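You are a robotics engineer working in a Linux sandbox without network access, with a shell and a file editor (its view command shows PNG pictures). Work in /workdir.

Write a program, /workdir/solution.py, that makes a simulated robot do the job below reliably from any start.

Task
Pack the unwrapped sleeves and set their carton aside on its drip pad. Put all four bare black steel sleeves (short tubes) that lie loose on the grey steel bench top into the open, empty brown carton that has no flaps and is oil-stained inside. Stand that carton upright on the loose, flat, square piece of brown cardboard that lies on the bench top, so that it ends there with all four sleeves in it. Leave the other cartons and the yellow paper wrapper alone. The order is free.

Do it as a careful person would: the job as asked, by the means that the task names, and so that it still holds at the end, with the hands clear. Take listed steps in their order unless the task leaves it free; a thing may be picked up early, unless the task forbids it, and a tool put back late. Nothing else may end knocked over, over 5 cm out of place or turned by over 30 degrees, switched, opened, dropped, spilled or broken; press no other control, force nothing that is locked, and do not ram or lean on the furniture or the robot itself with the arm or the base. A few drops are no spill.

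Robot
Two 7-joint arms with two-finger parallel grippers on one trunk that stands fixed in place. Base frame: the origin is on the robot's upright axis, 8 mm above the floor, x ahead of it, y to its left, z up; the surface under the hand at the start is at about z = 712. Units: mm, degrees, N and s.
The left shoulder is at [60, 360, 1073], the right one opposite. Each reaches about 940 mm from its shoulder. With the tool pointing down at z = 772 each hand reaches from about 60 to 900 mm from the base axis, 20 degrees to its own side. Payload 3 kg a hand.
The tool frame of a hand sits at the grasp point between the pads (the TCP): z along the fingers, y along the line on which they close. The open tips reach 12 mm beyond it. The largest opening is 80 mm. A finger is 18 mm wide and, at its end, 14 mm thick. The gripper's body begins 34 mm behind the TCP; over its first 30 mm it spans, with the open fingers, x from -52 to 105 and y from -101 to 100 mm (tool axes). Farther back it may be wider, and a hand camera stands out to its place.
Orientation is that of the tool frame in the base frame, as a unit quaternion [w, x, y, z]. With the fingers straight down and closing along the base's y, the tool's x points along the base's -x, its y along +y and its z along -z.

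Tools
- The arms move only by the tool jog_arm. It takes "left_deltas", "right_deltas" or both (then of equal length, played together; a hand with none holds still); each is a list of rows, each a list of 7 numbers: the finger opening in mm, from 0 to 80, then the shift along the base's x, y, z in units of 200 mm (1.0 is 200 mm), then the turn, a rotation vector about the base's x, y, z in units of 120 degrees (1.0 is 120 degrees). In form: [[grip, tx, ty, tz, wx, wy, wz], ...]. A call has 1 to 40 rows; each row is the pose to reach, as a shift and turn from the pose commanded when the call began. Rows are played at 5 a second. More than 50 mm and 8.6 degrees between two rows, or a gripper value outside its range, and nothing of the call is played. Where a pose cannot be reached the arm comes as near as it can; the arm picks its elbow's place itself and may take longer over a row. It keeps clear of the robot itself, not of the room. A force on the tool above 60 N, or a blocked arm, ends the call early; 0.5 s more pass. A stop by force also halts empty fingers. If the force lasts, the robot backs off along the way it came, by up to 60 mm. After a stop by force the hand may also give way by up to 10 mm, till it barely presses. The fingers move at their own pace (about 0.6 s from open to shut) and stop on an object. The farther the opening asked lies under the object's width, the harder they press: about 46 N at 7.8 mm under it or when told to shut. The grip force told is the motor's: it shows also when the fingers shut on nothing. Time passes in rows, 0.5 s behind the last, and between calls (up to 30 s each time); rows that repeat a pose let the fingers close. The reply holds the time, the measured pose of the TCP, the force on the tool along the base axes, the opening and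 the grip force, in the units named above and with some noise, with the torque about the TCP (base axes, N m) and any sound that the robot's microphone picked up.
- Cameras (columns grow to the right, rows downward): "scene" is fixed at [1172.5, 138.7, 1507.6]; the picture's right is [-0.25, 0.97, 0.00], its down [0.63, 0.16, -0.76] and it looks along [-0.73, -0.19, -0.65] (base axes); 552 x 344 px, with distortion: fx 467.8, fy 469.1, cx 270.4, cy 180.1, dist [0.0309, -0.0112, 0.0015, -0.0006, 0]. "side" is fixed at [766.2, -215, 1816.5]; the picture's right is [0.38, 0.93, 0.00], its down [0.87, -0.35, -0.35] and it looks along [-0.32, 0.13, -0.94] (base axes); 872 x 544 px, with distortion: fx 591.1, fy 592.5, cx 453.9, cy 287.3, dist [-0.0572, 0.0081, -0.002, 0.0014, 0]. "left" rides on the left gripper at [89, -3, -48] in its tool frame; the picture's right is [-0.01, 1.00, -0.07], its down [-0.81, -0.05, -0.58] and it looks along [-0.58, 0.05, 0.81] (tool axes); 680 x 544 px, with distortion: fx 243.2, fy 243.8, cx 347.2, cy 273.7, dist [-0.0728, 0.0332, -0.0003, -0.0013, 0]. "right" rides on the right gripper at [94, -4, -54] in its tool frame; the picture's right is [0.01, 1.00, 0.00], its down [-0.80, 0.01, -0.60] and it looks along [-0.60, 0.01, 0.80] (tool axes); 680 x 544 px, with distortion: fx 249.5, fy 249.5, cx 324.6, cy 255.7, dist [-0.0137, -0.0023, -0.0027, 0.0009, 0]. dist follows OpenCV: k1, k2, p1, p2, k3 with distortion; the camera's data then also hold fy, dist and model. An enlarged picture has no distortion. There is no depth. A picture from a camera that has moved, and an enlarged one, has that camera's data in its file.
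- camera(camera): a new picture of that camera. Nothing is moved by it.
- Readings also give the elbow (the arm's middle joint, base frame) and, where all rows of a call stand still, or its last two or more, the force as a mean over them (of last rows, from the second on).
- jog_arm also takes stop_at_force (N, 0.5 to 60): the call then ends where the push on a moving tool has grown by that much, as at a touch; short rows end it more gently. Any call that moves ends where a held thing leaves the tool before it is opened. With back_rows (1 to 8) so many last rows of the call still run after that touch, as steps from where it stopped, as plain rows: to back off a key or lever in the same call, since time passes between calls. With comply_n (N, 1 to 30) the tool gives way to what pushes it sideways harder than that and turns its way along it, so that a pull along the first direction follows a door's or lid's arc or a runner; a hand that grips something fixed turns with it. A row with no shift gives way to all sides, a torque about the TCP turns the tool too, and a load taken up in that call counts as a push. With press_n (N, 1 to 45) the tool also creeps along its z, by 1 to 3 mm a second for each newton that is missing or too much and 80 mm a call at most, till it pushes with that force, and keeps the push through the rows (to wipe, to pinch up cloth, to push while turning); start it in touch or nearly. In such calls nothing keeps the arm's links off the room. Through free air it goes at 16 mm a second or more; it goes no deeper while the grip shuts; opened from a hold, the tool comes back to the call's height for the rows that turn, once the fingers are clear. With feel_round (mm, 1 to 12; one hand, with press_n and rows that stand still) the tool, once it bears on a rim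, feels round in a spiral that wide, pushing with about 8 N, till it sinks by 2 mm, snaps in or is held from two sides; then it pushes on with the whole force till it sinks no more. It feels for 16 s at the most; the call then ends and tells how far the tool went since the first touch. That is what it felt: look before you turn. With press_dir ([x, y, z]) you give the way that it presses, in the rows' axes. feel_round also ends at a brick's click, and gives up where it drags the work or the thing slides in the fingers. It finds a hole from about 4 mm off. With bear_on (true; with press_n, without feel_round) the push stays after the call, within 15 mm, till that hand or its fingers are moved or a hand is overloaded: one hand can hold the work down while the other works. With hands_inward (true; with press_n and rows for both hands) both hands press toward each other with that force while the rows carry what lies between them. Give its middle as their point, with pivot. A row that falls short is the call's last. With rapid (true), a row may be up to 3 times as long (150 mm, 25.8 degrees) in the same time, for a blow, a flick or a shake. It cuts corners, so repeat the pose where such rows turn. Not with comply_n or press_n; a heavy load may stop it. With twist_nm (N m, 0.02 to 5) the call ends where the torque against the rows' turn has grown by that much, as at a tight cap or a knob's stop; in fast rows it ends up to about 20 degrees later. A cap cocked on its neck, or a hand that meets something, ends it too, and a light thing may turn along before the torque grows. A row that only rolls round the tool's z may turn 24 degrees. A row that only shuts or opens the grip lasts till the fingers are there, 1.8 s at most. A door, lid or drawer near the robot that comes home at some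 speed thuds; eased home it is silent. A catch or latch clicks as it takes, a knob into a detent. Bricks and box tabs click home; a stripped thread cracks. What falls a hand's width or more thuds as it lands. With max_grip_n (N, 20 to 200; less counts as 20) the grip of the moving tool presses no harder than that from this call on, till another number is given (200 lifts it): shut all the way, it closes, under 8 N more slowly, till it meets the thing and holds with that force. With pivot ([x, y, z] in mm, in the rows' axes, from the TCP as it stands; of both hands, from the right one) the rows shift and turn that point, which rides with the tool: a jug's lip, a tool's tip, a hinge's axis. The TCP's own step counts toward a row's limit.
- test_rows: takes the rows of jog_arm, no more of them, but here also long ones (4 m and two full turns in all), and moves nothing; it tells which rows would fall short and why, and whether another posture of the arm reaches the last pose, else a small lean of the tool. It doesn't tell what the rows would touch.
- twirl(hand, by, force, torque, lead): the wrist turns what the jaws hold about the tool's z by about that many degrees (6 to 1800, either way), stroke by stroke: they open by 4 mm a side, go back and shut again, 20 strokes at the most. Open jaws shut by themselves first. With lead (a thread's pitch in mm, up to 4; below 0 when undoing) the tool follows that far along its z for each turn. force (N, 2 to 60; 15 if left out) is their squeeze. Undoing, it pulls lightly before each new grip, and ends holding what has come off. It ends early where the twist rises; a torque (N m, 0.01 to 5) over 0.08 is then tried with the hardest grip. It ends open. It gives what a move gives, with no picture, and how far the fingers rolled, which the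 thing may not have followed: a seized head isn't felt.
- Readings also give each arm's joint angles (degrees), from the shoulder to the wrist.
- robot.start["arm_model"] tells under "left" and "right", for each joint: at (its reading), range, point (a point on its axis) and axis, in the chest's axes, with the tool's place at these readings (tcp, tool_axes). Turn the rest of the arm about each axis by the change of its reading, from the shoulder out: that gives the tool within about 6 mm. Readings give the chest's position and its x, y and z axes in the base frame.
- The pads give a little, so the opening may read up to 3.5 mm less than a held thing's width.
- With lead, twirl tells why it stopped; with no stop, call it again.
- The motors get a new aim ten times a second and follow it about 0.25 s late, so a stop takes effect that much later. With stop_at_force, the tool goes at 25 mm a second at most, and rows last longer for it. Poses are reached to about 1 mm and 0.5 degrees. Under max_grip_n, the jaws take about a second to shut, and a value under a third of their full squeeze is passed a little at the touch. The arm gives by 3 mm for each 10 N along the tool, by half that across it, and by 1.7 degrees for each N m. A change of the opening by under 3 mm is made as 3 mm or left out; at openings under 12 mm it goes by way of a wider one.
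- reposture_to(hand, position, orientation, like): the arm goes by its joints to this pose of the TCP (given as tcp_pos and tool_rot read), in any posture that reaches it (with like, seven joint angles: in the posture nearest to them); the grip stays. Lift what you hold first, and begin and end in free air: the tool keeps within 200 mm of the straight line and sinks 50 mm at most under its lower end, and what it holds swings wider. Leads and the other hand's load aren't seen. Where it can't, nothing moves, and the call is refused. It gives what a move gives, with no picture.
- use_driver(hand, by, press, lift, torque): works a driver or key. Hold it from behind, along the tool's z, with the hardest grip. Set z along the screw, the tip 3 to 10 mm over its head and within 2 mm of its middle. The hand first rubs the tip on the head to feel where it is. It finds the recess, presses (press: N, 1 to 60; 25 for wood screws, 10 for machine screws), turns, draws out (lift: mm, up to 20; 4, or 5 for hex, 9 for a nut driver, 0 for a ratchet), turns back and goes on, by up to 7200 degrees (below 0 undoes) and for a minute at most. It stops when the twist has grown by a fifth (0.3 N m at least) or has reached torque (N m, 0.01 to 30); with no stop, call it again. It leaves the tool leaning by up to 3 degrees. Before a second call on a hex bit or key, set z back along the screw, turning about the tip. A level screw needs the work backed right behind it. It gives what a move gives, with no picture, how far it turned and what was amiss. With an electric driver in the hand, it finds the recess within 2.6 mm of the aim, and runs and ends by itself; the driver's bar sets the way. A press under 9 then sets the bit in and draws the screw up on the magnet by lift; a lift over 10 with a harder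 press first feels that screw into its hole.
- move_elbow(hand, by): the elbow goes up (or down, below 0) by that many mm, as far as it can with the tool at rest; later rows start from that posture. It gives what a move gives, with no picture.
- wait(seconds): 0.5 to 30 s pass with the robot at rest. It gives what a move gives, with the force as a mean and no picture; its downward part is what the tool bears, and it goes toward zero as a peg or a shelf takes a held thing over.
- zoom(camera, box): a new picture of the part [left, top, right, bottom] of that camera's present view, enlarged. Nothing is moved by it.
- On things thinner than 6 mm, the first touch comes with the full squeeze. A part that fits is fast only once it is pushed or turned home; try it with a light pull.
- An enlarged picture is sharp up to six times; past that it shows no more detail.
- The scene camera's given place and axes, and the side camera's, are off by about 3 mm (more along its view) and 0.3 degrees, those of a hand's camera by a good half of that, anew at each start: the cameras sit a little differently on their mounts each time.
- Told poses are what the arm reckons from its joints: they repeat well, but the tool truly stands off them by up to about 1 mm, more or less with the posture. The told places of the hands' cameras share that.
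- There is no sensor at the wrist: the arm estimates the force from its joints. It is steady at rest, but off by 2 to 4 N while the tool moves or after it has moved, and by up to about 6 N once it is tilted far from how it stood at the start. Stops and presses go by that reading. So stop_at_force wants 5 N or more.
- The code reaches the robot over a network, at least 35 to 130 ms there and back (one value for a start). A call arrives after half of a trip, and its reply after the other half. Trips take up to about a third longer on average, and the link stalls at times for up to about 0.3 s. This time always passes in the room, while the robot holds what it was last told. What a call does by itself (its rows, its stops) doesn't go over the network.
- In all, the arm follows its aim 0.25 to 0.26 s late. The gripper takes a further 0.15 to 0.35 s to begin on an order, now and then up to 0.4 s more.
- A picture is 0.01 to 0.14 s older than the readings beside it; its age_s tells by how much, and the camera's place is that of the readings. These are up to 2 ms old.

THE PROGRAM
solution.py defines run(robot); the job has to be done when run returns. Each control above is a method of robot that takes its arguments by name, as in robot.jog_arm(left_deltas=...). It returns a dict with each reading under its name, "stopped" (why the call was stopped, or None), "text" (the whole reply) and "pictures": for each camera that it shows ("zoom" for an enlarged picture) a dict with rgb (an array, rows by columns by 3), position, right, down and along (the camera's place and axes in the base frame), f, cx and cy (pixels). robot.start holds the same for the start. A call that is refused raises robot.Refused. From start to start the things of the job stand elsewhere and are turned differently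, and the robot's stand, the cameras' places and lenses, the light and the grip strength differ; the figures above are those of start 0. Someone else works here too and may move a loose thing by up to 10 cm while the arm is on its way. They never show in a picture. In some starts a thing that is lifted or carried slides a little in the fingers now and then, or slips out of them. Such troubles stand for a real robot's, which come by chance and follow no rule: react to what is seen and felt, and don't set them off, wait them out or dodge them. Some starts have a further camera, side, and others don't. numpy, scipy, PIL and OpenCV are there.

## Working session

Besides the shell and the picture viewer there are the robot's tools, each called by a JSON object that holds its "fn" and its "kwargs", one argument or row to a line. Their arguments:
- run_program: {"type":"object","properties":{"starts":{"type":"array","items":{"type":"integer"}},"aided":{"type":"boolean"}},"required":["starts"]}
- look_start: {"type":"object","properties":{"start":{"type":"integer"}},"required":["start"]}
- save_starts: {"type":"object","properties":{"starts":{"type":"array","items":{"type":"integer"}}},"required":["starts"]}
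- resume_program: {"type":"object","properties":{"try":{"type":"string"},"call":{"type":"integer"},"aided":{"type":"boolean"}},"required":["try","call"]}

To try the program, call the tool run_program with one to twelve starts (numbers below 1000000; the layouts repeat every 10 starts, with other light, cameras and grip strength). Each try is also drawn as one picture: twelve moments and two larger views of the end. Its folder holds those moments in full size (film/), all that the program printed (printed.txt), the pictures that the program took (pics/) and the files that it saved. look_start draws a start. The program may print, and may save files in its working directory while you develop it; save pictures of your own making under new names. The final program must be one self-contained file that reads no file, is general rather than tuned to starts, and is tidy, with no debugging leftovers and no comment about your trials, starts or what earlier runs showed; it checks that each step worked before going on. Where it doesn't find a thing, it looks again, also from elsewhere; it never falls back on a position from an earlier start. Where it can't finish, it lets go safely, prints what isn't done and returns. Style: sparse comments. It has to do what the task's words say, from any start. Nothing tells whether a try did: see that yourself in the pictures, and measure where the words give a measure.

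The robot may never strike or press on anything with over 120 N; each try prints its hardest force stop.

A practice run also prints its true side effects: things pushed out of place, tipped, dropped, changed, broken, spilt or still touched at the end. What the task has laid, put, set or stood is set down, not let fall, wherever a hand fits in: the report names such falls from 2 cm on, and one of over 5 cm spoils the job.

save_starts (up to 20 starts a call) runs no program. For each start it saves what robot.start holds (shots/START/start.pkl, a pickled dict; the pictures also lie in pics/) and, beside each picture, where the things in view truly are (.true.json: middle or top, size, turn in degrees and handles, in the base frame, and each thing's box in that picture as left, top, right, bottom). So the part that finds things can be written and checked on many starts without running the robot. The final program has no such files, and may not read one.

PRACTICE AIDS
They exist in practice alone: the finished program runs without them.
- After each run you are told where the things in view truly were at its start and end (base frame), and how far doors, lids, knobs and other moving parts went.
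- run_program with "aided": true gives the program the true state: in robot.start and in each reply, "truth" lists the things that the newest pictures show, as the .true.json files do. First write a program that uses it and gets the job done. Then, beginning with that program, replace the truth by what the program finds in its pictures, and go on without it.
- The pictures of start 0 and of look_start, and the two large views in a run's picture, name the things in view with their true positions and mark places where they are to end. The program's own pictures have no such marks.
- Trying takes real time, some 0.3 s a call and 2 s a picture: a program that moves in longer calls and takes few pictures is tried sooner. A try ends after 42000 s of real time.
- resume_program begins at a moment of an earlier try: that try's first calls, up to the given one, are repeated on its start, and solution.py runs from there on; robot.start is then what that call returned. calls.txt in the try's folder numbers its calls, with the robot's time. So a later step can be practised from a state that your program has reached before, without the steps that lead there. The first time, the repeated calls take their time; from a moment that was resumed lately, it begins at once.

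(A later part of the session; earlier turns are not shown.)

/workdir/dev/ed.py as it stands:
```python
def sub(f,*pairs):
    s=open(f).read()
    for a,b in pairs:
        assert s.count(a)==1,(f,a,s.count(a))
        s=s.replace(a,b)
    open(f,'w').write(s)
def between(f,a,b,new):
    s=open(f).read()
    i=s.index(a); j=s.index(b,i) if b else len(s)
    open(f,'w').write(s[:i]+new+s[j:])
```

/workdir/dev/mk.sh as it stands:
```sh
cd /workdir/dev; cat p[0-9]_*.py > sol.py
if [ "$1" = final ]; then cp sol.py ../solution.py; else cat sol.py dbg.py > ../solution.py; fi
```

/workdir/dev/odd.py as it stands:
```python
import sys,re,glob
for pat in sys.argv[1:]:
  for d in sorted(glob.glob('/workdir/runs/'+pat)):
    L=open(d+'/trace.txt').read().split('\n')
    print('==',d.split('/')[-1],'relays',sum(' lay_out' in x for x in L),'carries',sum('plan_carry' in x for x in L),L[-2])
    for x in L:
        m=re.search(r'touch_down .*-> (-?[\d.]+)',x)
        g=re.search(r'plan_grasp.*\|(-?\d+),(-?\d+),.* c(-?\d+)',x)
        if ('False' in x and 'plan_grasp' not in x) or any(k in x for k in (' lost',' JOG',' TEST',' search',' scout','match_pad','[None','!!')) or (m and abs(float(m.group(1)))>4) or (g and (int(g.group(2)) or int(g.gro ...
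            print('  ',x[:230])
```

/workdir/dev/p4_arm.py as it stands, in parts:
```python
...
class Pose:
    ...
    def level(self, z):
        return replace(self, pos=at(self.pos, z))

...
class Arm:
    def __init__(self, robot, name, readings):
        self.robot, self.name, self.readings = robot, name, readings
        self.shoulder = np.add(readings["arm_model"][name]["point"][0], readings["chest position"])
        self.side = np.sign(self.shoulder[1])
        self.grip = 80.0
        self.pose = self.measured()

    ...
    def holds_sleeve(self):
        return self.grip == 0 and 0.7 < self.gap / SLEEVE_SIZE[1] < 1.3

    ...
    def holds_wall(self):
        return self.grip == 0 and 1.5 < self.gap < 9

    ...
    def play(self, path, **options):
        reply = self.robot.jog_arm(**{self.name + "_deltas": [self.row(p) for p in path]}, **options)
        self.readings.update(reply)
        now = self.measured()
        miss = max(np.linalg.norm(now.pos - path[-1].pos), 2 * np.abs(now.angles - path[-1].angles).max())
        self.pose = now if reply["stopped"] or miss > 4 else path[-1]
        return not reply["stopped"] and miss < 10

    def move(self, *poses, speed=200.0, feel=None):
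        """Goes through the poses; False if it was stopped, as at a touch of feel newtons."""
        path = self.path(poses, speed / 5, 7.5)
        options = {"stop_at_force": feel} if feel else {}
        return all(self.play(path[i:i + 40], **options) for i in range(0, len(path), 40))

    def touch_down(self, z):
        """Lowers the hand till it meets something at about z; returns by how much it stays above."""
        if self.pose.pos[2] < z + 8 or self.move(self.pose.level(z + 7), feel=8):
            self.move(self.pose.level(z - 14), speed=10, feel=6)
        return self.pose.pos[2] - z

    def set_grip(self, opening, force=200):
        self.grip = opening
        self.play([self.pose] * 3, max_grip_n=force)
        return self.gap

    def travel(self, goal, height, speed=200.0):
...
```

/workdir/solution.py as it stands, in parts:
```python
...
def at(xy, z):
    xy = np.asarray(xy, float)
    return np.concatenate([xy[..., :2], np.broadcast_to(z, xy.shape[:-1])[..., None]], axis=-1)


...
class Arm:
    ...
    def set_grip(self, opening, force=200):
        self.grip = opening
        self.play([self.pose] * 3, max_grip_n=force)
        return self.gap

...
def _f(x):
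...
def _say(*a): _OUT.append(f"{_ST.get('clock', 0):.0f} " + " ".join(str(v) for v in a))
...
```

{"fn": "run_program", "kwargs": {
  "starts": [60,64,70,71,72,73,74,75,76,77,78,79],
  "aided": true
}}

```text
start 60: the program ran to its end; ended at 439 s after 204 calls; force stops 0; side effects: none; picture: runs/016_start60/film.png
truly, at the start (base frame, mm): steel sleeve middle [447.0, 319.0, 724.0], turned 2.0 degrees; empty carton middle [558.0, -23.0, 769.0], turned -178.0 degrees; steel sleeve middle [345.0, 112.0, 724.0], turned -6.0 degrees; steel sleeve middle [644.0, 166.0, 724.0], turned -92.0 degrees; steel sleeve middle [542.0, 164.0, 724.0], turned -53.0 degrees; cardboard pad middle [543.0, -351.0, 714.0], turned 178.0 degrees; flapped carton near flap middle [746.0, -25.0, 805.0], turned to 186.0 degrees (shut 0.0, open 186.0); flapped carton right flap middle [894.0, -144.0, 819.0], turned to 178.0 degrees (shut 0.0, open 178.0); crumpled plastic bag middle [902.0, -42.0, 834.0]; flapped carton left flap middle [899.0, 71.0, 840.0], turned to 130.0 degrees (shut 0.0, open 130.0)
truly, at the end (base frame, mm): steel sleeve middle [533.0, -403.0, 735.0], turned -92.0 degrees; empty carton middle [541.0, -351.0, 774.0], turned -93.0 degrees; steel sleeve middle [586.0, -378.0, 735.0], turned -43.0 degrees; steel sleeve middle [561.0, -300.0, 735.0], turned -117.0 degrees; steel sleeve middle [494.0, -325.0, 735.0], turned -42.0 degrees; cardboard pad middle [543.0, -351.0, 714.0], turned 178.0 degrees
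truly, parts that move: flapped carton near flap turns from 0 (shut) to 186 (open) degrees: 186 at the start, 186 to 186 on the way, 186 at the end; flapped carton right flap turns from 0 (shut) to 178 (open) degrees: 178 at the start, 178 to 178 on the way, 178 at the end; flapped carton left flap turns from 0 (shut) to 130 (open) degrees: 130 at the start, 130 to 130 on the way, 130 at the end
Done: the carton stands on its pad with all four sleeves in it.

start 64: the program ran to its end; ended at 355 s after 164 calls; force stops 0; side effects: none; picture: runs/016_start64/film.png
truly, at the start (base frame, mm): steel sleeve middle [615.0, 131.0, 727.0], turned 135.0 degrees; empty carton middle [427.0, -66.0, 772.0], turned -103.0 degrees; steel sleeve middle [309.0, 278.0, 727.0], turned -94.0 degrees; steel sleeve middle [463.0, 398.0, 727.0], turned -26.0 degrees; steel sleeve middle [526.0, 476.0, 727.0], turned -114.0 degrees; cardboard pad middle [519.0, -369.0, 717.0], turned 97.0 degrees; flapped carton near flap middle [742.0, 26.0, 809.0], turned to 186.0 degrees (shut 0.0, open 186.0)
truly, at the end (base frame, mm): steel sleeve middle [533.0, -421.0, 738.0], turned 137.0 degrees; empty carton middle [520.0, -370.0, 777.0], turned -173.0 degrees; steel sleeve middle [469.0, -356.0, 738.0], turned -18.0 degrees; steel sleeve middle [570.0, -367.0, 738.0], turned -148.0 degrees; steel sleeve middle [538.0, -321.0, 738.0], turned -124.0 degrees; cardboard pad middle [519.0, -369.0, 717.0], turned 97.0 degrees
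truly, parts that move: flapped carton near flap turns from 0 (shut) to 186 (open) degrees: 186 at the start, 186 to 186 on the way, 186 at the end; flapped carton left flap turns from 0 (shut) to 130 (open) degrees: 130 at the start, 130 to 130 on the way, 130 at the end; flapped carton right flap turns from 0 (shut) to 178 (open) degrees: 178 at the start, 178 to 178 on the way, 178 at the end; lined carton right flap turns from 0 (shut) to 256 (open) degrees: 256 at the start, 256 to 256 on the way, 256 at the end; lined carton near flap turns from 0 (shut) to 186 (open) degrees: 186 at the start, 186 to 186 on the way, 186 at the end
Done: the carton stands on its pad with all four sleeves in it.

start 70: the program ran to its end; ended at 345 s after 152 calls; force stops 0; side effects: none; picture: runs/016_start70/film.png
truly, at the start (base frame, mm): steel sleeve middle [447.0, 319.0, 724.0], turned 2.0 degrees; empty carton middle [558.0, -23.0, 769.0], turned -178.0 degrees; steel sleeve middle [345.0, 112.0, 724.0], turned -6.0 degrees; steel sleeve middle [644.0, 166.0, 724.0], turned -92.0 degrees; steel sleeve middle [542.0, 164.0, 724.0], turned -53.0 degrees; cardboard pad middle [543.0, -351.0, 714.0], turned 178.0 degrees; flapped carton near flap middle [746.0, -25.0, 805.0], turned to 186.0 degrees (shut 0.0, open 186.0); flapped carton right flap middle [894.0, -144.0, 819.0], turned to 178.0 degrees (shut 0.0, open 178.0); crumpled plastic bag middle [902.0, -42.0, 834.0]
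truly, at the end (base frame, mm): steel sleeve middle [587.0, -336.0, 734.0], turned 37.0 degrees; empty carton middle [539.0, -354.0, 774.0], turned -93.0 degrees; steel sleeve middle [542.0, -302.0, 734.0], turned -117.0 degrees; steel sleeve middle [496.0, -343.0, 735.0], turned -48.0 degrees; steel sleeve middle [560.0, -408.0, 735.0], turned 113.0 degrees; cardboard pad middle [541.0, -351.0, 714.0], turned 178.0 degrees
truly, parts that move: flapped carton near flap turns from 0 (shut) to 186 (open) degrees: 186 at the start, 186 to 186 on the way, 186 at the end; flapped carton right flap turns from 0 (shut) to 178 (open) degrees: 178 at the start, 178 to 178 on the way, 178 at the end; flapped carton left flap turns from 0 (shut) to 130 (open) degrees: 130 at the start, 130 to 130 on the way, 130 at the end
Done: the carton stands on its pad with all four sleeves in it.

start 71: the program ran to its end; ended at 411 s after 182 calls; force stops 0; side effects: none; picture: runs/016_start71/film.png
truly, at the start (base frame, mm): steel sleeve middle [580.0, 196.0, 739.0], turned 1.0 degrees; empty carton middle [592.0, -12.0, 785.0], turned 112.0 degrees; steel sleeve middle [458.0, 370.0, 739.0], turned -123.0 degrees; steel sleeve middle [726.0, 361.0, 739.0], turned 147.0 degrees; steel sleeve middle [570.0, 431.0, 739.0], turned -175.0 degrees; cardboard pad middle [690.0, -348.0, 730.0], turned 176.0 degrees; flapped carton near flap middle [825.0, 0.0, 821.0], turned to 186.0 degrees (shut 0.0, open 186.0)
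truly, at the end (base frame, mm): steel sleeve middle [643.0, -332.0, 750.0], turned 136.0 degrees; empty carton middle [691.0, -348.0, 790.0], turned 86.0 degrees; steel sleeve middle [738.0, -371.0, 750.0], turned 136.0 degrees; steel sleeve middle [715.0, -309.0, 750.0], turned -123.0 degrees; steel sleeve middle [693.0, -396.0, 750.0], turned 91.0 degrees; cardboard pad middle [690.0, -348.0, 730.0], turned 176.0 degrees
truly, parts that move: flapped carton near flap turns from 0 (shut) to 186 (open) degrees: 186 at the start, 186 to 186 on the way, 186 at the end; flapped carton left flap turns from 0 (shut) to 130 (open) degrees: 130 at the start, 130 to 130 on the way, 130 at the end; flapped carton right flap turns from 0 (shut) to 178 (open) degrees: 178 at the start, 178 to 178 on the way, 178 at the end
Done: the carton stands on its pad with all four sleeves in it.

start 72: the program ran to its end; ended at 388 s after 178 calls; force stops 0; side effects: none; picture: runs/016_start72/film.png
truly, at the start (base frame, mm): steel sleeve middle [571.0, 101.0, 733.0], turned 95.0 degrees; empty carton middle [533.0, -107.0, 779.0], turned -4.0 degrees; steel sleeve middle [657.0, 370.0, 733.0], turned 23.0 degrees; steel sleeve middle [667.0, 142.0, 733.0], turned -172.0 degrees; steel sleeve middle [571.0, 290.0, 733.0], turned -169.0 degrees; cardboard pad middle [482.0, -372.0, 724.0], turned -114.0 degrees; flapped carton near flap middle [801.0, -67.0, 815.0], turned to 186.0 degrees (shut 0.0, open 186.0)
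truly, at the end (base frame, mm): steel sleeve middle [477.0, -428.0, 744.0], turned -76.0 degrees; empty carton middle [489.0, -379.0, 784.0], turned -26.0 degrees; steel sleeve middle [520.0, -340.0, 744.0], turned 25.0 degrees; steel sleeve middle [452.0, -341.0, 744.0], turned -51.0 degrees; steel sleeve middle [537.0, -400.0, 744.0], turned 177.0 degrees; cardboard pad middle [482.0, -372.0, 724.0], turned -114.0 degrees
truly, parts that move: flapped carton near flap turns from 0 (shut) to 186 (open) degrees: 186 at the start, 186 to 186 on the way, 186 at the end; flapped carton left flap turns from 0 (shut) to 130 (open) degrees: 130 at the start, 130 to 130 on the way, 130 at the end; flapped carton right flap turns from 0 (shut) to 178 (open) degrees: 178 at the start, 178 to 178 on the way, 178 at the end
Done: the carton stands on its pad with all four sleeves in it.

start 73: the program ran to its end; ended at 355 s after 160 calls; force stops 0; side effects: none; picture: runs/016_start73/film.png
truly, at the start (base frame, mm): steel sleeve middle [386.0, 306.0, 732.0], turned -166.0 degrees; empty carton middle [408.0, -39.0, 777.0], turned 93.0 degrees; steel sleeve middle [508.0, 398.0, 732.0], turned 105.0 degrees; steel sleeve middle [550.0, 125.0, 732.0], turned 104.0 degrees; steel sleeve middle [586.0, 325.0, 732.0], turned 131.0 degrees; cardboard pad middle [409.0, -395.0, 722.0], turned 34.0 degrees; flapped carton near flap middle [744.0, -31.0, 814.0], turned to 186.0 degrees (shut 0.0, open 186.0); flapped carton right flap middle [882.0, -161.0, 827.0], turned to 178.0 degrees (shut 0.0, open 178.0); crumpled plastic bag middle [897.0, -60.0, 842.0]
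truly, at the end (base frame, mm): steel sleeve middle [445.0, -435.0, 743.0], turned 124.0 degrees; empty carton middle [412.0, -395.0, 782.0], turned 124.0 degrees; steel sleeve middle [379.0, -353.0, 743.0], turned 125.0 degrees; steel sleeve middle [384.0, -441.0, 743.0], turned -106.0 degrees; steel sleeve middle [441.0, -347.0, 743.0], turned 74.0 degrees; cardboard pad middle [409.0, -394.0, 722.0], turned 34.0 degrees
truly, parts that move: flapped carton near flap turns from 0 (shut) to 186 (open) degrees: 186 at the start, 186 to 186 on the way, 186 at the end; flapped carton right flap turns from 0 (shut) to 178 (open) degrees: 178 at the start, 178 to 178 on the way, 178 at the end; flapped carton left flap turns from 0 (shut) to 130 (open) degrees: 130 at the start, 130 to 130 on the way, 130 at the end
Done: the carton stands on its pad with all four sleeves in it.

start 74: the program ran to its end; ended at 368 s after 164 calls; force stops 0; side effects: none; picture: runs/016_start74/film.png
truly, at the start (base frame, mm): steel sleeve middle [615.0, 131.0, 727.0], turned 135.0 degrees; empty carton middle [427.0, -66.0, 772.0], turned -103.0 degrees; steel sleeve middle [309.0, 278.0, 727.0], turned -94.0 degrees; steel sleeve middle [463.0, 398.0, 727.0], turned -26.0 degrees; steel sleeve middle [526.0, 476.0, 727.0], turned -114.0 degrees; cardboard pad middle [519.0, -369.0, 717.0], turned 97.0 degrees; flapped carton near flap middle [742.0, 26.0, 809.0], turned to 186.0 degrees (shut 0.0, open 186.0)
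truly, at the end (base frame, mm): steel sleeve middle [491.0, -324.0, 738.0], turned -43.0 degrees; empty carton middle [518.0, -369.0, 777.0], turned -173.0 degrees; steel sleeve middle [468.0, -377.0, 738.0], turned 7.0 degrees; steel sleeve middle [545.0, -416.0, 738.0], turned 137.0 degrees; steel sleeve middle [568.0, -352.0, 738.0], turned -153.0 degrees; cardboard pad middle [518.0, -369.0, 717.0], turned 97.0 degrees
truly, parts that move: flapped carton near flap turns from 0 (shut) to 186 (open) degrees: 186 at the start, 186 to 186 on the way, 186 at the end; flapped carton left flap turns from 0 (shut) to 130 (open) degrees: 130 at the start, 130 to 130 on the way, 130 at the end; flapped carton right flap turns from 0 (shut) to 178 (open) degrees: 178 at the start, 178 to 178 on the way, 178 at the end; lined carton right flap turns from 0 (shut) to 256 (open) degrees: 256 at the start, 256 to 256 on the way, 256 at the end; lined carton near flap turns from 0 (shut) to 186 (open) degrees: 186 at the start, 186 to 186 on the way, 186 at the end
Done: the carton stands on its pad with all four sleeves in it.

start 75: the program ran to its end; ended at 307 s after 142 calls; force stops 0; side effects: none; picture: runs/016_start75/film.png
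truly, at the start (base frame, mm): steel sleeve middle [399.0, -128.0, 722.0], turned 89.0 degrees; empty carton middle [598.0, -149.0, 768.0], turned -18.0 degrees; steel sleeve middle [540.0, 370.0, 722.0], turned -149.0 degrees; steel sleeve middle [554.0, 241.0, 722.0], turned -84.0 degrees; steel sleeve middle [654.0, 85.0, 722.0], turned 148.0 degrees; cardboard pad middle [583.0, -419.0, 713.0], turned 164.0 degrees; flapped carton near flap middle [789.0, -130.0, 804.0], turned to 186.0 degrees (shut 0.0, open 186.0); flapped carton right flap middle [916.0, -271.0, 817.0], turned to 178.0 degrees (shut 0.0, open 178.0)
truly, at the end (base frame, mm): steel sleeve middle [585.0, -470.0, 734.0], turned -81.0 degrees; empty carton middle [581.0, -419.0, 773.0], turned 74.0 degrees; steel sleeve middle [593.0, -368.0, 734.0], turned 73.0 degrees; steel sleeve middle [634.0, -410.0, 734.0], turned -156.0 degrees; steel sleeve middle [535.0, -395.0, 734.0], turned -56.0 degrees; cardboard pad middle [583.0, -419.0, 713.0], turned 164.0 degrees
truly, parts that move: flapped carton near flap turns from 0 (shut) to 186 (open) degrees: 186 at the start, 186 to 186 on the way, 186 at the end; flapped carton right flap turns from 0 (shut) to 178 (open) degrees: 178 at the start, 178 to 178 on the way, 178 at the end; flapped carton left flap turns from 0 (shut) to 130 (open) degrees: 130 at the start, 130 to 130 on the way, 130 at the end
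Done: the carton stands on its pad with all four sleeves in it.

start 76: the program ran to its end; ended at 424 s after 195 calls; force stops 0; side effects: none; picture: runs/016_start76/film.png
truly, at the start (base frame, mm): steel sleeve middle [404.0, 179.0, 736.0], turned -170.0 degrees; empty carton middle [558.0, -43.0, 781.0], turned -49.0 degrees; steel sleeve middle [701.0, 361.0, 736.0], turned 125.0 degrees; steel sleeve middle [650.0, 240.0, 736.0], turned 145.0 degrees; steel sleeve middle [530.0, 476.0, 736.0], turned -96.0 degrees; cardboard pad middle [598.0, -367.0, 726.0], turned 26.0 degrees; flapped carton near flap middle [801.0, 8.0, 817.0], turned to 186.0 degrees (shut 0.0, open 186.0); flapped carton right flap middle [952.0, -107.0, 830.0], turned to 178.0 degrees (shut 0.0, open 178.0)
truly, at the end (base frame, mm): steel sleeve middle [601.0, -417.0, 747.0], turned 92.0 degrees; empty carton middle [598.0, -368.0, 786.0], turned -64.0 degrees; steel sleeve middle [577.0, -322.0, 747.0], turned -38.0 degrees; steel sleeve middle [634.0, -330.0, 747.0], turned 67.0 degrees; steel sleeve middle [546.0, -370.0, 746.0], turned -13.0 degrees; cardboard pad middle [598.0, -367.0, 726.0], turned 26.0 degrees
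truly, parts that move: flapped carton near flap turns from 0 (shut) to 186 (open) degrees: 186 at the start, 186 to 186 on the way, 186 at the end; flapped carton right flap turns from 0 (shut) to 178 (open) degrees: 178 at the start, 178 to 178 on the way, 178 at the end; flapped carton left flap turns from 0 (shut) to 130 (open) degrees: 130 at the start, 130 to 130 on the way, 130 at the end
Done: the carton stands on its pad with all four sleeves in it.

start 77: the program ran to its end; ended at 400 s after 182 calls; force stops 0; side effects: none; picture: runs/016_start77/film.png
truly, at the start (base frame, mm): steel sleeve middle [375.0, 369.0, 727.0], turned 97.0 degrees; empty carton middle [512.0, -47.0, 773.0], turned 156.0 degrees; steel sleeve middle [628.0, 287.0, 727.0], turned 21.0 degrees; steel sleeve middle [355.0, 181.0, 727.0], turned -161.0 degrees; steel sleeve middle [639.0, 378.0, 727.0], turned -40.0 degrees; cardboard pad middle [493.0, -372.0, 718.0], turned -31.0 degrees; flapped carton near flap middle [770.0, 28.0, 809.0], turned to 186.0 degrees (shut 0.0, open 186.0); flapped carton right flap middle [924.0, -82.0, 822.0], turned to 178.0 degrees (shut 0.0, open 178.0); crumpled plastic bag middle [926.0, 21.0, 837.0]
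truly, at the end (base frame, mm): steel sleeve middle [450.0, -358.0, 738.0], turned -166.0 degrees; empty carton middle [495.0, -370.0, 778.0], turned -121.0 degrees; steel sleeve middle [511.0, -323.0, 738.0], turned -100.0 degrees; steel sleeve middle [542.0, -371.0, 738.0], turned -166.0 degrees; steel sleeve middle [466.0, -410.0, 738.0], turned 69.0 degrees; cardboard pad middle [496.0, -369.0, 718.0], turned -31.0 degrees
truly, parts that move: flapped carton near flap turns from 0 (shut) to 186 (open) degrees: 186 at the start, 186 to 186 on the way, 186 at the end; flapped carton right flap turns from 0 (shut) to 178 (open) degrees: 178 at the start, 178 to 178 on the way, 178 at the end; flapped carton left flap turns from 0 (shut) to 130 (open) degrees: 130 at the start, 130 to 130 on the way, 130 at the end
Done: the carton stands on its pad with all four sleeves in it.

start 78: the program ran to its end; ended at 319 s after 146 calls; force stops 0; side effects: none; picture: runs/016_start78/film.png
truly, at the start (base frame, mm): steel sleeve middle [351.0, -48.0, 725.0], turned -172.0 degrees; empty carton middle [536.0, -99.0, 770.0], turned 5.0 degrees; steel sleeve middle [453.0, 286.0, 725.0], turned -172.0 degrees; steel sleeve middle [665.0, 319.0, 725.0], turned 10.0 degrees; steel sleeve middle [405.0, 118.0, 725.0], turned -142.0 degrees; cardboard pad middle [638.0, -442.0, 715.0], turned -126.0 degrees; flapped carton near flap middle [748.0, -92.0, 806.0], turned to 186.0 degrees (shut 0.0, open 186.0); flapped carton right flap middle [882.0, -225.0, 819.0], turned to 178.0 degrees (shut 0.0, open 178.0); crumpled plastic bag middle [901.0, -125.0, 835.0]; flapped carton left flap middle [910.0, -12.0, 841.0], turned to 130.0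 degrees (shut 0.0, open 130.0)
truly, at the end (base frame, mm): steel sleeve middle [639.0, -396.0, 736.0], turned 99.0 degrees; empty carton middle [639.0, -441.0, 775.0], turned -35.0 degrees; steel sleeve middle [634.0, -488.0, 735.0], turned 100.0 degrees; steel sleeve middle [685.0, -466.0, 735.0], turned -15.0 degrees; steel sleeve middle [588.0, -429.0, 736.0], turned -9.0 degrees; cardboard pad middle [639.0, -443.0, 715.0], turned -126.0 degrees
truly, parts that move: flapped carton near flap turns from 0 (shut) to 186 (open) degrees: 186 at the start, 186 to 186 on the way, 186 at the end; flapped carton right flap turns from 0 (shut) to 178 (open) degrees: 178 at the start, 178 to 178 on the way, 178 at the end; flapped carton left flap turns from 0 (shut) to 130 (open) degrees: 130 at the start, 130 to 130 on the way, 130 at the end; lined carton right flap turns from 0 (shut) to 256 (open) degrees: 256 at the start, 256 to 256 on the way, 256 at the end
Done: the carton stands on its pad with all four sleeves in it.

start 79: the program ran to its end; ended at 312 s after 142 calls; force stops 0; side effects: none; picture: runs/016_start79/film.png
truly, at the start (base frame, mm): steel sleeve middle [469.0, 193.0, 741.0], turned 71.0 degrees; empty carton middle [606.0, -186.0, 786.0], turned -5.0 degrees; steel sleeve middle [447.0, 313.0, 741.0], turned 11.0 degrees; steel sleeve middle [693.0, 272.0, 741.0], turned -2.0 degrees; steel sleeve middle [617.0, -4.0, 741.0], turned 138.0 degrees; cardboard pad middle [484.0, -468.0, 731.0], turned -165.0 degrees
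truly, at the end (base frame, mm): steel sleeve middle [528.0, -443.0, 752.0], turned 54.0 degrees; empty carton middle [486.0, -466.0, 791.0], turned -75.0 degrees; steel sleeve middle [476.0, -416.0, 752.0], turned 105.0 degrees; steel sleeve middle [432.0, -458.0, 752.0], turned -25.0 degrees; steel sleeve middle [481.0, -518.0, 752.0], turned 79.0 degrees; cardboard pad middle [484.0, -468.0, 731.0], turned -165.0 degrees
truly, parts that move: flapped carton near flap turns from 0 (shut) to 186 (open) degrees: 186 at the start, 186 to 186 on the way, 186 at the end; flapped carton left flap turns from 0 (shut) to 130 (open) degrees: 130 at the start, 130 to 130 on the way, 130 at the end; flapped carton right flap turns from 0 (shut) to 178 (open) degrees: 178 at the start, 178 to 178 on the way, 178 at the end
Done: the carton stands on its pad with all four sleeves in it.
```

```bash
cd /workdir/dev && python odd.py '016*' | grep -v "carton_shifted\|scout\|plan_grasp"; for s in 60 72 76; do echo == $s; sed -n 12,40p ../runs/016_start$s/trace.txt | grep -v "refit\|find_\|choose" | cut -c1-170 | head -16; done
```

```text
== 016_start60 relays 2 carries 4 cpu 52
   72    JOG c34 ['carry_carton', 'move_carton'] stopped in row 5 (right hand): the held thing left the tool; the commanded pose is now the ['stopped in row 5 (right hand): the held thing left the tool; the commanded pose is now the 
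   74 touch_down [r 798.33] -> 40.87 
   100    JOG c50 ['carry_carton', 'move_carton'] stopped in row 10 (right hand): the held thing left the tool; the commanded pose is now th ['stopped in row 10 (right hand): the held thing left the tool; the commanded pose is now th
   102 touch_down [r 798.33] -> 40.87 
   115    TEST right hand would fall short: row 6, 7, 9, 10, 11, 12 (row 6: joint 2, 7 at its end (1 is at the shoulder); short by 2.0 mm and 35.0 degrees; another posture of the arm reaches the last pose)
== 016_start64 relays 2 carries 1 cpu 52
== 016_start70 relays 1 carries 1 cpu 50
   128    TEST right hand would fall short: row 5, 6, 7 (row 5: the arm would meet the other arm; short by 52.0 mm and 7.0 degrees; no clear posture reaches the last pose from here; it does with the tool turned by [-1.0, -30.0, 0.0] 
   128    TEST right hand would fall short: row 5, 6, 7 (row 5: the arm would meet the other arm; short by 52.0 mm and 7.0 degrees; no clear posture reaches the last pose from here; it does with the tool turned by [-1.0, -30.0, 0.0] 
   248    JOG c110 ['pack', 'w'] stopped in row 1 (right hand): the force on the tool changed by as much as was asked; the  []
== 016_start71 relays 3 carries 1 cpu 52
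== 016_start72 relays 3 carries 1 cpu 57
== 016_start73 relays 2 carries 1 cpu 47
== 016_start74 relays 2 carries 1 cpu 53
== 016_start75 relays 1 carries 1 cpu 44
== 016_start76 relays 3 carries 2 cpu 58
== 016_start77 relays 3 carries 1 cpu 50
== 016_start78 relays 1 carries 1 cpu 43
   198 touch_down [r 738.70] -> 6.90 
== 016_start79 relays 1 carries 1 cpu 50
== 60
29 plan_carry  -> [[[ 558.   -22.2    0. ] [ 523.3  -42.2    0. ] [ 523.3  -42.2    0. ] [ 542.3 -350.9   86.2] [ 542.3 -350.9   86.2]] 180 -90.00] 
38   pic6 c17 r move_carton
54   pic7 c24 r corner_views e(504,-33,769,-178,t0)
60   pic8 c26 r corner_views
60 inspect  -> None [<504,-33,1 z710> [197.14 226.19 112.05] <542,-351,87 z710>]
60 plan_carry  -> [[[ 504.2  -32.6    0. ] [ 504.2  -32.6    0. ] [ 504.2  -32.6    0. ] [ 542.3 -350.9   86.2] [ 542.3 -350.9   86.2]] 180 -90.00] 
63   pic9 c29 r move_carton
70   pic10 c33 r carton_shifted e(506,-33,770,-178,t0)
70 carton_shifted  -> False 
72    JOG c34 ['carry_carton', 'move_carton'] stopped in row 5 (right hand): the held thing left the tool; the commanded pose is now the ['stopped in row 5 (right hand): 
74 touch_down [r 798.33] -> 40.87 
81   pic11 c39 r corner_views e(518,-32,769,-179,t0)
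87   pic12 c41 r corner_views
87 inspect  -> None [<518,-32,1 z710> [197.14 226.19 112.05] <542,-351,87 z710>]
87 plan_carry  -> [[[ 518.   -32.     0. ] [ 518.   -32.     0. ] [ 518.   -32.     0. ] [ 542.3 -350.9   86.7] [ 542.3 -350.9   86.7]] 180 -90.00] 
89   pic13 c44 r move_carton
== 72
29 plan_carry  -> [[[ 531.2 -106.1    0. ] [ 531.2 -106.1    0. ] [ 500.8 -265.8    0. ] [ 480.5 -372.2  -20. ] [ 480.5 -372.2  -20. ]] 0 -90.00] 
38   pic6 c17 r move_carton
45   pic7 c21 r carton_shifted e(536,-108,779,-4,t0)
45 carton_shifted  -> False 
55 touch_down [r 813.80] -> 0.30 
60   pic8 c29 r corner_views e(481,-372,784,-24,t0)
66   pic9 c31 r corner_views
66 inspect  -> None [<481,-372,156 z724> [196.16 225.80 113.47] <481,-372,156 z719>]
72   pic10 c33 r examine
72 examine [ <573,102,96 z719> S(P(463,-397,838|-74,0,0) d25)] -> True 
72 plan_grasp  -> G(r P(576,77,731|96,0,0) d25 o50 c79) 
78   pic11 c37 r pick
84 touch_down [r 731.34] -> 1.96 
84 correct_bench [ 2.96] -> None 
86 pick  -> True 
93   pic12 c43 r aim s(485,-402,936,-74,t3)
== 76
27 plan_carry  -> [[[ 558.5  -41.5    0. ] [ 558.5  -81.5    0. ] [ 558.5  -81.5    0. ] [ 578.9 -223.8  -15. ] [ 599.3 -366.2  -15. ]] 0 90.00] 
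35   pic6 c17 r move_carton
49   pic7 c24 r corner_views e(560,37,781,-49,t0)
54   pic8 c26 r corner_views
54 inspect  -> None [<560,38,131 z725> [194.38 225.07 114.88] <599,-366,116 z725>]
54 plan_carry  -> [[[ 559.8   37.5    0. ] [ 539.8    2.9    0. ] [ 539.8    2.9    0. ] [ 599.3 -366.2  -14.9] [ 599.3 -366.2  -14.9]] 0 90.00] 
57   pic9 c29 r move_carton
64   pic10 c33 r carton_shifted e(558,38,781,-49,t0)
64 carton_shifted  -> False 
75 touch_down [r 820.39] -> 0.61 
83   pic11 c41 r corner_views e(598,-368,786,-64,t0)
88   pic12 c43 r corner_views
88 inspect  -> None [<599,-367,115 z730> [194.38 225.07 114.88] <599,-366,116 z725>]
93   pic13 c45 r examine
93 examine [ <406,176,10 z725> S(P(603,-401,844|-90,0,0) d18)] -> True 
93 plan_grasp  -> G(r P(389,173,737|10,0,0) d18 o50 c138) 
```

```bash
cd /workdir/dev && sed -n 22,62p ../runs/016_start60/trace.txt | grep -v "refit\|find_\|choose" | cut -c1-420; grep -n -A12 "JOG c110" ../runs/016_start70/trace.txt | cut -c1-200;  grep -n -B8 "JOG c110" ../runs/016_start70/trace.txt | cut -c1-200
```

```text
70   pic10 c33 r carton_shifted e(506,-33,770,-178,t0)
70 carton_shifted  -> False 
72    JOG c34 ['carry_carton', 'move_carton'] stopped in row 5 (right hand): the held thing left the tool; the commanded pose is now the ['stopped in row 5 (right hand): the held thing left the tool; the commanded pose is now the measured one']
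74 touch_down [r 798.33] -> 40.87 
81   pic11 c39 r corner_views e(518,-32,769,-179,t0)
87   pic12 c41 r corner_views
87 inspect  -> None [<518,-32,1 z710> [197.14 226.19 112.05] <542,-351,87 z710>]
87 plan_carry  -> [[[ 518.   -32.     0. ] [ 518.   -32.     0. ] [ 518.   -32.     0. ] [ 542.3 -350.9   86.7] [ 542.3 -350.9   86.7]] 180 -90.00] 
89   pic13 c44 r move_carton
96   pic14 c48 r carton_shifted e(519,-33,770,-179,t0)
96 carton_shifted  -> False 
100    JOG c50 ['carry_carton', 'move_carton'] stopped in row 10 (right hand): the held thing left the tool; the commanded pose is now th ['stopped in row 10 (right hand): the held thing left the tool; the commanded pose is now the measured one']
102 touch_down [r 798.33] -> 40.87 
110   pic15 c55 r corner_views e(537,-89,769,-159,t0)
115   pic16 c57 r corner_views
115 inspect  -> None [<537,-88,21 z710> [197.14 226.19 112.05] <542,-351,87 z710>]
115    TEST right hand would fall short: row 6, 7, 9, 10, 11, 12 (row 6: joint 2, 7 at its end (1 is at the shoulder); short by 2.0 mm and 35.0 degrees; another posture of the arm reaches the last pose)
115 plan_carry  -> [[[ 537.2  -88.1    0. ] [ 537.2  -88.1    0. ] [ 537.2  -88.1    0. ] [ 542.3 -350.9   66.6] [ 542.3 -350.9   66.6]] 180 -90.00] 
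118   pic17 c61 r move_carton
125   pic18 c65 r carton_shifted e(537,-88,769,-159,t0)
125 carton_shifted  -> False 
136 touch_down [r 803.33] -> -0.33 
146   pic19 c73 r corner_views e(541,-351,774,-93,t0)
152   pic20 c75 r corner_views
152 inspect  -> None [<541,-350,87 z715> [197.14 226.19 112.05] <542,-351,87 z710>]
157   pic21 c77 r examine
157 examine [ <544,162,126 z710> S(P(511,-342,827|137,0,0) d25)] -> True 
157 plan_grasp  -> G(r P(558,142,722|126,0,0) d25 o50 c56) 
165   pic22 c81 r pick
171 touch_down [r 722.28] -> 2.32 
171 correct_bench [ 3.32] -> None 
173 pick  -> True 
85:248    JOG c110 ['pack', 'w'] stopped in row 1 (right hand): the force on the tool changed by as much as was asked; the  []
86-250   pic23 c113 r aim s(548,-311,912,-113,t8) s(496,-343,735,-48,t1) s(560,-408,735,113,t7) c(541,-351,714,178,t0)
87-250 find_held  -> 21.00 
88-250 refit_carton  -> True <537,-356,87 z718>
89-252   pic24 c115 r look_inside s(555,-314,960,-113,t27)
90-252 refit_carton  -> True <539,-355,87 z718>
91-252 find_packed  -> [<496,-343,132 z724> <560,-408,114 z724>] 
92-252 choose_slot  -> S(P(529,-324,833|62,0,0) d21) 
93-269 touch_down [r 738.00] -> -0.90 
94-275   pic25 c125 r look_inside e(539,-354,774,-93,t0) s(542,-302,735,-117,t0)
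95-275 refit_carton  -> True <538,-355,87 z718>
96-275 find_packed  -> [<541,-303,62 z724> <496,-343,132 z724> <559,-408,114 z724>] 
97-275 pack  -> True 
77-223   pic21 c101 r pick
78-223 find_lying  -> [[0.75 <342,112,174 z714>]] 
79-230 touch_down [r 725.50] -> -1.30 
80-232 pick  -> True 
81-238   pic22 c107 r aim s(567,-342,927,-143,t7)
82-238 find_held  -> 19.00 
83-238 refit_carton  -> True <537,-356,87 z718>
84-238 choose_slot  -> S(P(530,-324,833|67,0,0) d19) 
85:248    JOG c110 ['pack', 'w'] stopped in row 1 (right hand): the force on the tool changed by as much as was asked; the  []
```

```bash
cd /workdir && sed -n 104,114p runs/011_start63/calls.txt; grep -B5 -A2 "> 6.90" runs/016_start78/trace.txt | cut -c1-150; grep -h "touch_down" runs/01[16]*/trace.txt | awk '{print $NF}' | sort -n | awk '{a[int($1+100.5)-100]++} END{for(k in a) print k, a[k]}' | sort -n | tr '\n' ';'
```

```text
104 233.6 s jog_arm
105 233.6 s camera
106 235.2 s jog_arm
107 241.7 s jog_arm
108 242.9 s jog_arm
109 245.1 s jog_arm
110 246.5 s jog_arm
111 248.1 s jog_arm
112 249.9 s jog_arm
113 251.1 s jog_arm
114 251.2 s camera
178 pick  -> True 
186   pic20 c87 r aim s(641,-466,932,100,t4)
186 find_held  -> 21.00 
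186 refit_carton  -> True <637,-441,-35 z719>
186 choose_slot  -> S(P(630,-466,836|-80,0,0) d21) 
198 touch_down [r 738.70] -> 6.90 
204   pic21 c97 r look_inside s(639,-396,736,99,t20) s(634,-488,735,100,t0) s(588,-429,736,-9,t0)
204 refit_carton  -> True <638,-443,-35 z719>
-4 2;-3 2;-2 19;-1 160;0 58;1 26;2 15;3 4;7 2;18 1;26 1;41 2;
```

```bash
cd /workdir/dev && python - <<'E'
from ed import *
sub('p4_arm.py',
("""        self.grip = 80.0
        self.pose""","""        self.grip, self.emptied = 80.0, False
        self.pose"""),
("return self.grip == 0 and 0.7 <","return self.grip == 0 and not self.emptied and 0.7 <"),
("return self.grip == 0 and 1.5 <","return self.grip == 0 and not self.emptied and 1.5 <"),
("""        self.readings.update(reply)
""","""        self.readings.update(reply)
        self.emptied |= "left the tool" in (reply["stopped"] or "")
"""),
("""        if self.pose.pos[2] < z + 8 or self.move(self.pose.level(z + 7), feel=8):
""","""        if self.pose.pos[2] > z + 8:
            self.move(self.pose.level(z + 7), feel=8)
        if self.pose.pos[2] < z + 12:
"""),
("""        self.play([self.pose] * 3, max_grip_n=force)
        return self.gap
""","""        self.play([self.pose] * 3, max_grip_n=force)
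        self.emptied = False
"""))
E
grep -n "set_grip" p*.py; sh mk.sh; (cat mis.py; echo "MISCHIEF={0:m_carton,5:m_drop,8:m_pad,3:m_stand}") >> ../solution.py; python -c "import sol"
```

```text
p4_arm.py:145:    def set_grip(self, opening, force=200):
p6_job.py:212:            arm.set_grip(0.0, 55 if self.packed else 30)
p6_job.py:216:        arm.set_grip(30.0)
p6_job.py:386:            arm.set_grip(0.0)
p6_job.py:391:            arm.set_grip(grasp.opening)
p6_job.py:424:        arm.set_grip(80.0)
p6_job.py:451:        arm.set_grip(40.0)
p6_job.py:484:                arm.set_grip(30.0)
p6_job.py:543:                arm.set_grip(30.0)
```

{"fn": "run_program", "kwargs": {
  "starts": [80,85,88,83],
  "aided": true
}}

```text
start 80: the program ran to its end; ended at 438 s after 188 calls; force stops 0; side effects: none; picture: runs/017_start80/film.png
truly, at the start (base frame, mm): steel sleeve middle [447.0, 319.0, 724.0], turned 2.0 degrees; empty carton middle [558.0, -23.0, 769.0], turned -178.0 degrees; steel sleeve middle [345.0, 112.0, 724.0], turned -6.0 degrees; steel sleeve middle [644.0, 166.0, 724.0], turned -92.0 degrees; steel sleeve middle [542.0, 164.0, 724.0], turned -53.0 degrees; cardboard pad middle [543.0, -351.0, 714.0], turned 178.0 degrees; flapped carton near flap middle [746.0, -25.0, 805.0], turned to 186.0 degrees (shut 0.0, open 186.0); flapped carton right flap middle [894.0, -144.0, 819.0], turned to 178.0 degrees (shut 0.0, open 178.0); crumpled plastic bag middle [902.0, -42.0, 834.0]; flapped carton left flap middle [899.0, 71.0, 840.0], turned to 130.0 degrees (shut 0.0, open 130.0)
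truly, at the end (base frame, mm): steel sleeve middle [523.0, -302.0, 735.0], turned 118.0 degrees; empty carton middle [545.0, -351.0, 774.0], turned -93.0 degrees; steel sleeve middle [547.0, -399.0, 735.0], turned -72.0 degrees; steel sleeve middle [594.0, -334.0, 735.0], turned -142.0 degrees; steel sleeve middle [474.0, -362.0, 735.0], turned -42.0 degrees; cardboard pad middle [543.0, -352.0, 714.0], turned 178.0 degrees
truly, parts that move: flapped carton near flap turns from 0 (shut) to 186 (open) degrees: 186 at the start, 186 to 186 on the way, 186 at the end; flapped carton right flap turns from 0 (shut) to 178 (open) degrees: 178 at the start, 178 to 178 on the way, 178 at the end; flapped carton left flap turns from 0 (shut) to 130 (open) degrees: 130 at the start, 130 to 130 on the way, 130 at the end
Done: the carton stands on its pad with all four sleeves in it.

start 85: the program ran to its end; ended at 51 s after 18 calls; force stops 0; side effects: none; picture: runs/017_start85/film.png
truly, at the start (base frame, mm): steel sleeve middle [399.0, -128.0, 722.0], turned 89.0 degrees; empty carton middle [598.0, -148.0, 768.0], turned -18.0 degrees; steel sleeve middle [540.0, 370.0, 722.0], turned -149.0 degrees; steel sleeve middle [554.0, 241.0, 722.0], turned -84.0 degrees; steel sleeve middle [654.0, 85.0, 722.0], turned 148.0 degrees; cardboard pad middle [583.0, -419.0, 713.0], turned 164.0 degrees; flapped carton near flap middle [789.0, -130.0, 804.0], turned to 186.0 degrees (shut 0.0, open 186.0)
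truly, at the end (base frame, mm): steel sleeve middle [399.0, -128.0, 722.0], turned 89.0 degrees; empty carton middle [598.0, -148.0, 768.0], turned -18.0 degrees; steel sleeve middle [540.0, 370.0, 722.0], turned -149.0 degrees; steel sleeve middle [554.0, 241.0, 722.0], turned -84.0 degrees; steel sleeve middle [654.0, 85.0, 722.0], turned 148.0 degrees; cardboard pad middle [583.0, -419.0, 713.0], turned 164.0 degrees
truly, parts that move: flapped carton near flap turns from 0 (shut) to 186 (open) degrees: 186 at the start, 186 to 186 on the way, 186 at the end; flapped carton left flap turns from 0 (shut) to 130 (open) degrees: 130 at the start, 130 to 130 on the way, 130 at the end; flapped carton right flap turns from 0 (shut) to 178 (open) degrees: 178 at the start, 178 to 178 on the way, 178 at the end
Not done: 'NoneType' object has no attribute 'arm'. The carton is not on its pad and holds 0 of 4 sleeves.

start 88: the program ran to its end; ended at 396 s after 178 calls; force stops 0; side effects: none; picture: runs/017_start88/film.png
truly, at the start (base frame, mm): steel sleeve middle [351.0, -48.0, 725.0], turned -172.0 degrees; empty carton middle [536.0, -99.0, 770.0], turned 5.0 degrees; steel sleeve middle [453.0, 286.0, 725.0], turned -172.0 degrees; steel sleeve middle [665.0, 319.0, 725.0], turned 10.0 degrees; steel sleeve middle [405.0, 118.0, 725.0], turned -142.0 degrees; cardboard pad middle [638.0, -442.0, 715.0], turned -126.0 degrees; flapped carton near flap middle [748.0, -92.0, 806.0], turned to 186.0 degrees (shut 0.0, open 186.0); flapped carton right flap middle [882.0, -225.0, 819.0], turned to 178.0 degrees (shut 0.0, open 178.0); crumpled plastic bag middle [901.0, -125.0, 835.0]
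truly, at the end (base frame, mm): steel sleeve middle [682.0, -385.0, 736.0], turned -77.0 degrees; empty carton middle [632.0, -439.0, 775.0], turned -37.0 degrees; steel sleeve middle [626.0, -489.0, 736.0], turned 98.0 degrees; steel sleeve middle [681.0, -447.0, 736.0], turned 178.0 degrees; steel sleeve middle [591.0, -409.0, 736.0], turned -16.0 degrees; cardboard pad middle [640.0, -442.0, 715.0], turned -126.0 degrees
truly, parts that move: flapped carton near flap turns from 0 (shut) to 186 (open) degrees: 186 at the start, 186 to 186 on the way, 186 at the end; flapped carton right flap turns from 0 (shut) to 178 (open) degrees: 178 at the start, 178 to 178 on the way, 178 at the end; flapped carton left flap turns from 0 (shut) to 130 (open) degrees: 130 at the start, 130 to 130 on the way, 130 at the end; lined carton right flap turns from 0 (shut) to 256 (open) degrees: 256 at the start, 256 to 256 on the way, 256 at the end
Done: the carton stands on its pad with all four sleeves in it.

start 83: the program ran to its end; ended at 46 s after 21 calls; force stops 0; side effects: none; picture: runs/017_start83/film.png
truly, at the start (base frame, mm): steel sleeve middle [386.0, 306.0, 732.0], turned -166.0 degrees; empty carton middle [408.0, -39.0, 777.0], turned 93.0 degrees; steel sleeve middle [508.0, 398.0, 732.0], turned 105.0 degrees; steel sleeve middle [550.0, 125.0, 732.0], turned 104.0 degrees; steel sleeve middle [586.0, 325.0, 732.0], turned 131.0 degrees; cardboard pad middle [410.0, -395.0, 722.0], turned 34.0 degrees; flapped carton near flap middle [744.0, -31.0, 814.0], turned to 186.0 degrees (shut 0.0, open 186.0)
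truly, at the end (base frame, mm): steel sleeve middle [386.0, 306.0, 732.0], turned -166.0 degrees; empty carton middle [408.0, -39.0, 777.0], turned 93.0 degrees; steel sleeve middle [508.0, 398.0, 732.0], turned 105.0 degrees; steel sleeve middle [550.0, 125.0, 732.0], turned 104.0 degrees; steel sleeve middle [586.0, 325.0, 732.0], turned 131.0 degrees; cardboard pad middle [410.0, -395.0, 722.0], turned 34.0 degrees
truly, parts that move: flapped carton near flap turns from 0 (shut) to 186 (open) degrees: 186 at the start, 186 to 186 on the way, 186 at the end; flapped carton left flap turns from 0 (shut) to 130 (open) degrees: 130 at the start, 130 to 130 on the way, 130 at the end; flapped carton right flap turns from 0 (shut) to 178 (open) degrees: 178 at the start, 178 to 178 on the way, 178 at the end
Not done: 'NoneType' object has no attribute 'arm'. The carton is not on its pad and holds 0 of 4 sleeves.
```

```bash
cd /workdir/dev && tail -14 ../runs/017_start85/trace.txt | cut -c1-150 | grep File; tail -14 ../runs/017_start83/trace.txt | cut -c1-150| grep File; python odd.py '017_start8[08]' | grep -v "carton_shifted"; grep -A14 "mischief done" ../runs/017_start80/trace.txt | cut -c1-170; grep -h " e(\| c(" ../runs/017_start88/trace.txt | cut -c1-170
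```

```text
  File "solution.py", line 1465, in m_drop
  File "solution.py", line 1427, in _take
  File "solution.py", line 1369, in w
  File "solution.py", line 1164, in pick
  File "solution.py", line 1437, in m_stand
  File "solution.py", line 1427, in _take
  File "solution.py", line 1369, in w
  File "solution.py", line 1164, in pick
== 017_start80 relays 0 carries 3 cpu 57
   174 !! mischief done
   182 scout [ <550,-216,178 z713>] -> None 
   275    TEST right hand would fall short: row 6, 7, 8, 9, 10, 11, 12, 13, 14, 15 (row 6: joint 7 at its end (1 is at the shoulder); short by 6.0 mm and 126.0 degrees; another posture of the arm reaches the last pose)
== 017_start88 relays 1 carries 1 cpu 60
   64 !! mischief done
   112 touch_down [r 725.62] -> 4.28 
   159 touch_down [r 810.20] -> 27.30 
   303 scout [ <664,318,10 z714>] -> None 
   303 plan_grasp  -> G(l P(639,314,727|10,-12,0) d25 o50 c27) 
174 !! mischief done
174 choose_slot  -> S(P(549,-381,832|-73,0,0) d18) 
178   pic16 c75 r examine s(551,-213,724,177,t160)
178 find_lying  -> [[0.63 <549,-210,178 z713>]] 
182   pic17 c77 r examine
182 find_lying  -> [[0.67 <550,-216,178 z713>] [0.50 <499,-340,138 z713>]] 
182 examine [ <550,-216,178 z713> S(P(549,-381,832|-73,0,0) d18)] -> True 
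182 scout [ <550,-216,178 z713>] -> None 
182 plan_grasp  -> None 
182 plan_carry  -> [[[ 542.7 -348.4    0. ] [ 542.7 -348.4    0. ] [ 542.7 -348.4    0. ] [ 510.    45.     0. ] [ 510.    45.     0. ]] 0 90.00] 
191   pic18 c80 r move_carton
191 refit_carton  -> True <543,-346,87 z718>
196   pic19 c84 r carton_shifted e(542,-347,774,-93,t0) s(493,-333,735,-42,t0)
196 carton_shifted  -> False 
207 touch_down [r 803.25] -> 0.15 
4   pic0 c3 l overview s(351,-48,725,-172,t0) e(536,-99,770,5,t0) s(453,286,725,-172,t0) s(665,319,725,10,t0) s(405,118,725,-142,t0) c(638,-442,715,-126,t0)
120   pic16 c55 r aim s(515,-79,923,-40,t82) c(640,-442,715,-125,t0)
150   pic19 c72 r carton_shifted s(508,-58,731,-40,t81) e(539,-99,770,4,t0)
166   pic20 c79 r corner_views s(684,-386,736,-77,t80) e(635,-440,775,-36,t0) c(640,-442,715,-126,t0)
221   pic26 c105 r look_inside s(682,-384,736,-78,t80) e(633,-438,775,-37,t0) s(592,-408,736,-16,t1)
279   pic31 c129 r look_inside s(682,-385,736,-77,t78) e(632,-439,775,-37,t0) s(626,-489,736,98,t3) s(591,-409,736,-16,t3)
```

```bash
cd /workdir/dev && cat >> mis.py <<'E'
def m_slip(job, when):
    carry = job.carry; n = [0]
    def c(arm, goal):
        n[0] += 1
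        back = when.get(n[0])
        if back is None: return carry(arm, goal)
        d = arm.pose.pos[:2] - goal.pos[:2]
        carry(arm, replace(goal, pos=goal.pos + at(back * d / np.linalg.norm(d), 0)))
        arm.set_grip(40.); arm.set_grip(0.); _say("!! slipped", _f(arm.pose)); return False
    job.carry = c; return True
def m_slipA(job): return m_slip(job, {1: 170, 3: 0})
def m_slipB(job): return m_slip(job, {1: 0, 2: 110, 4: 140})
E
sh mk.sh; (cat mis.py; echo "MISCHIEF={0:m_stand,5:m_slipA,9:m_slipB,2:m_slipB}") >> ../solution.py
```

```text
(no output)
```

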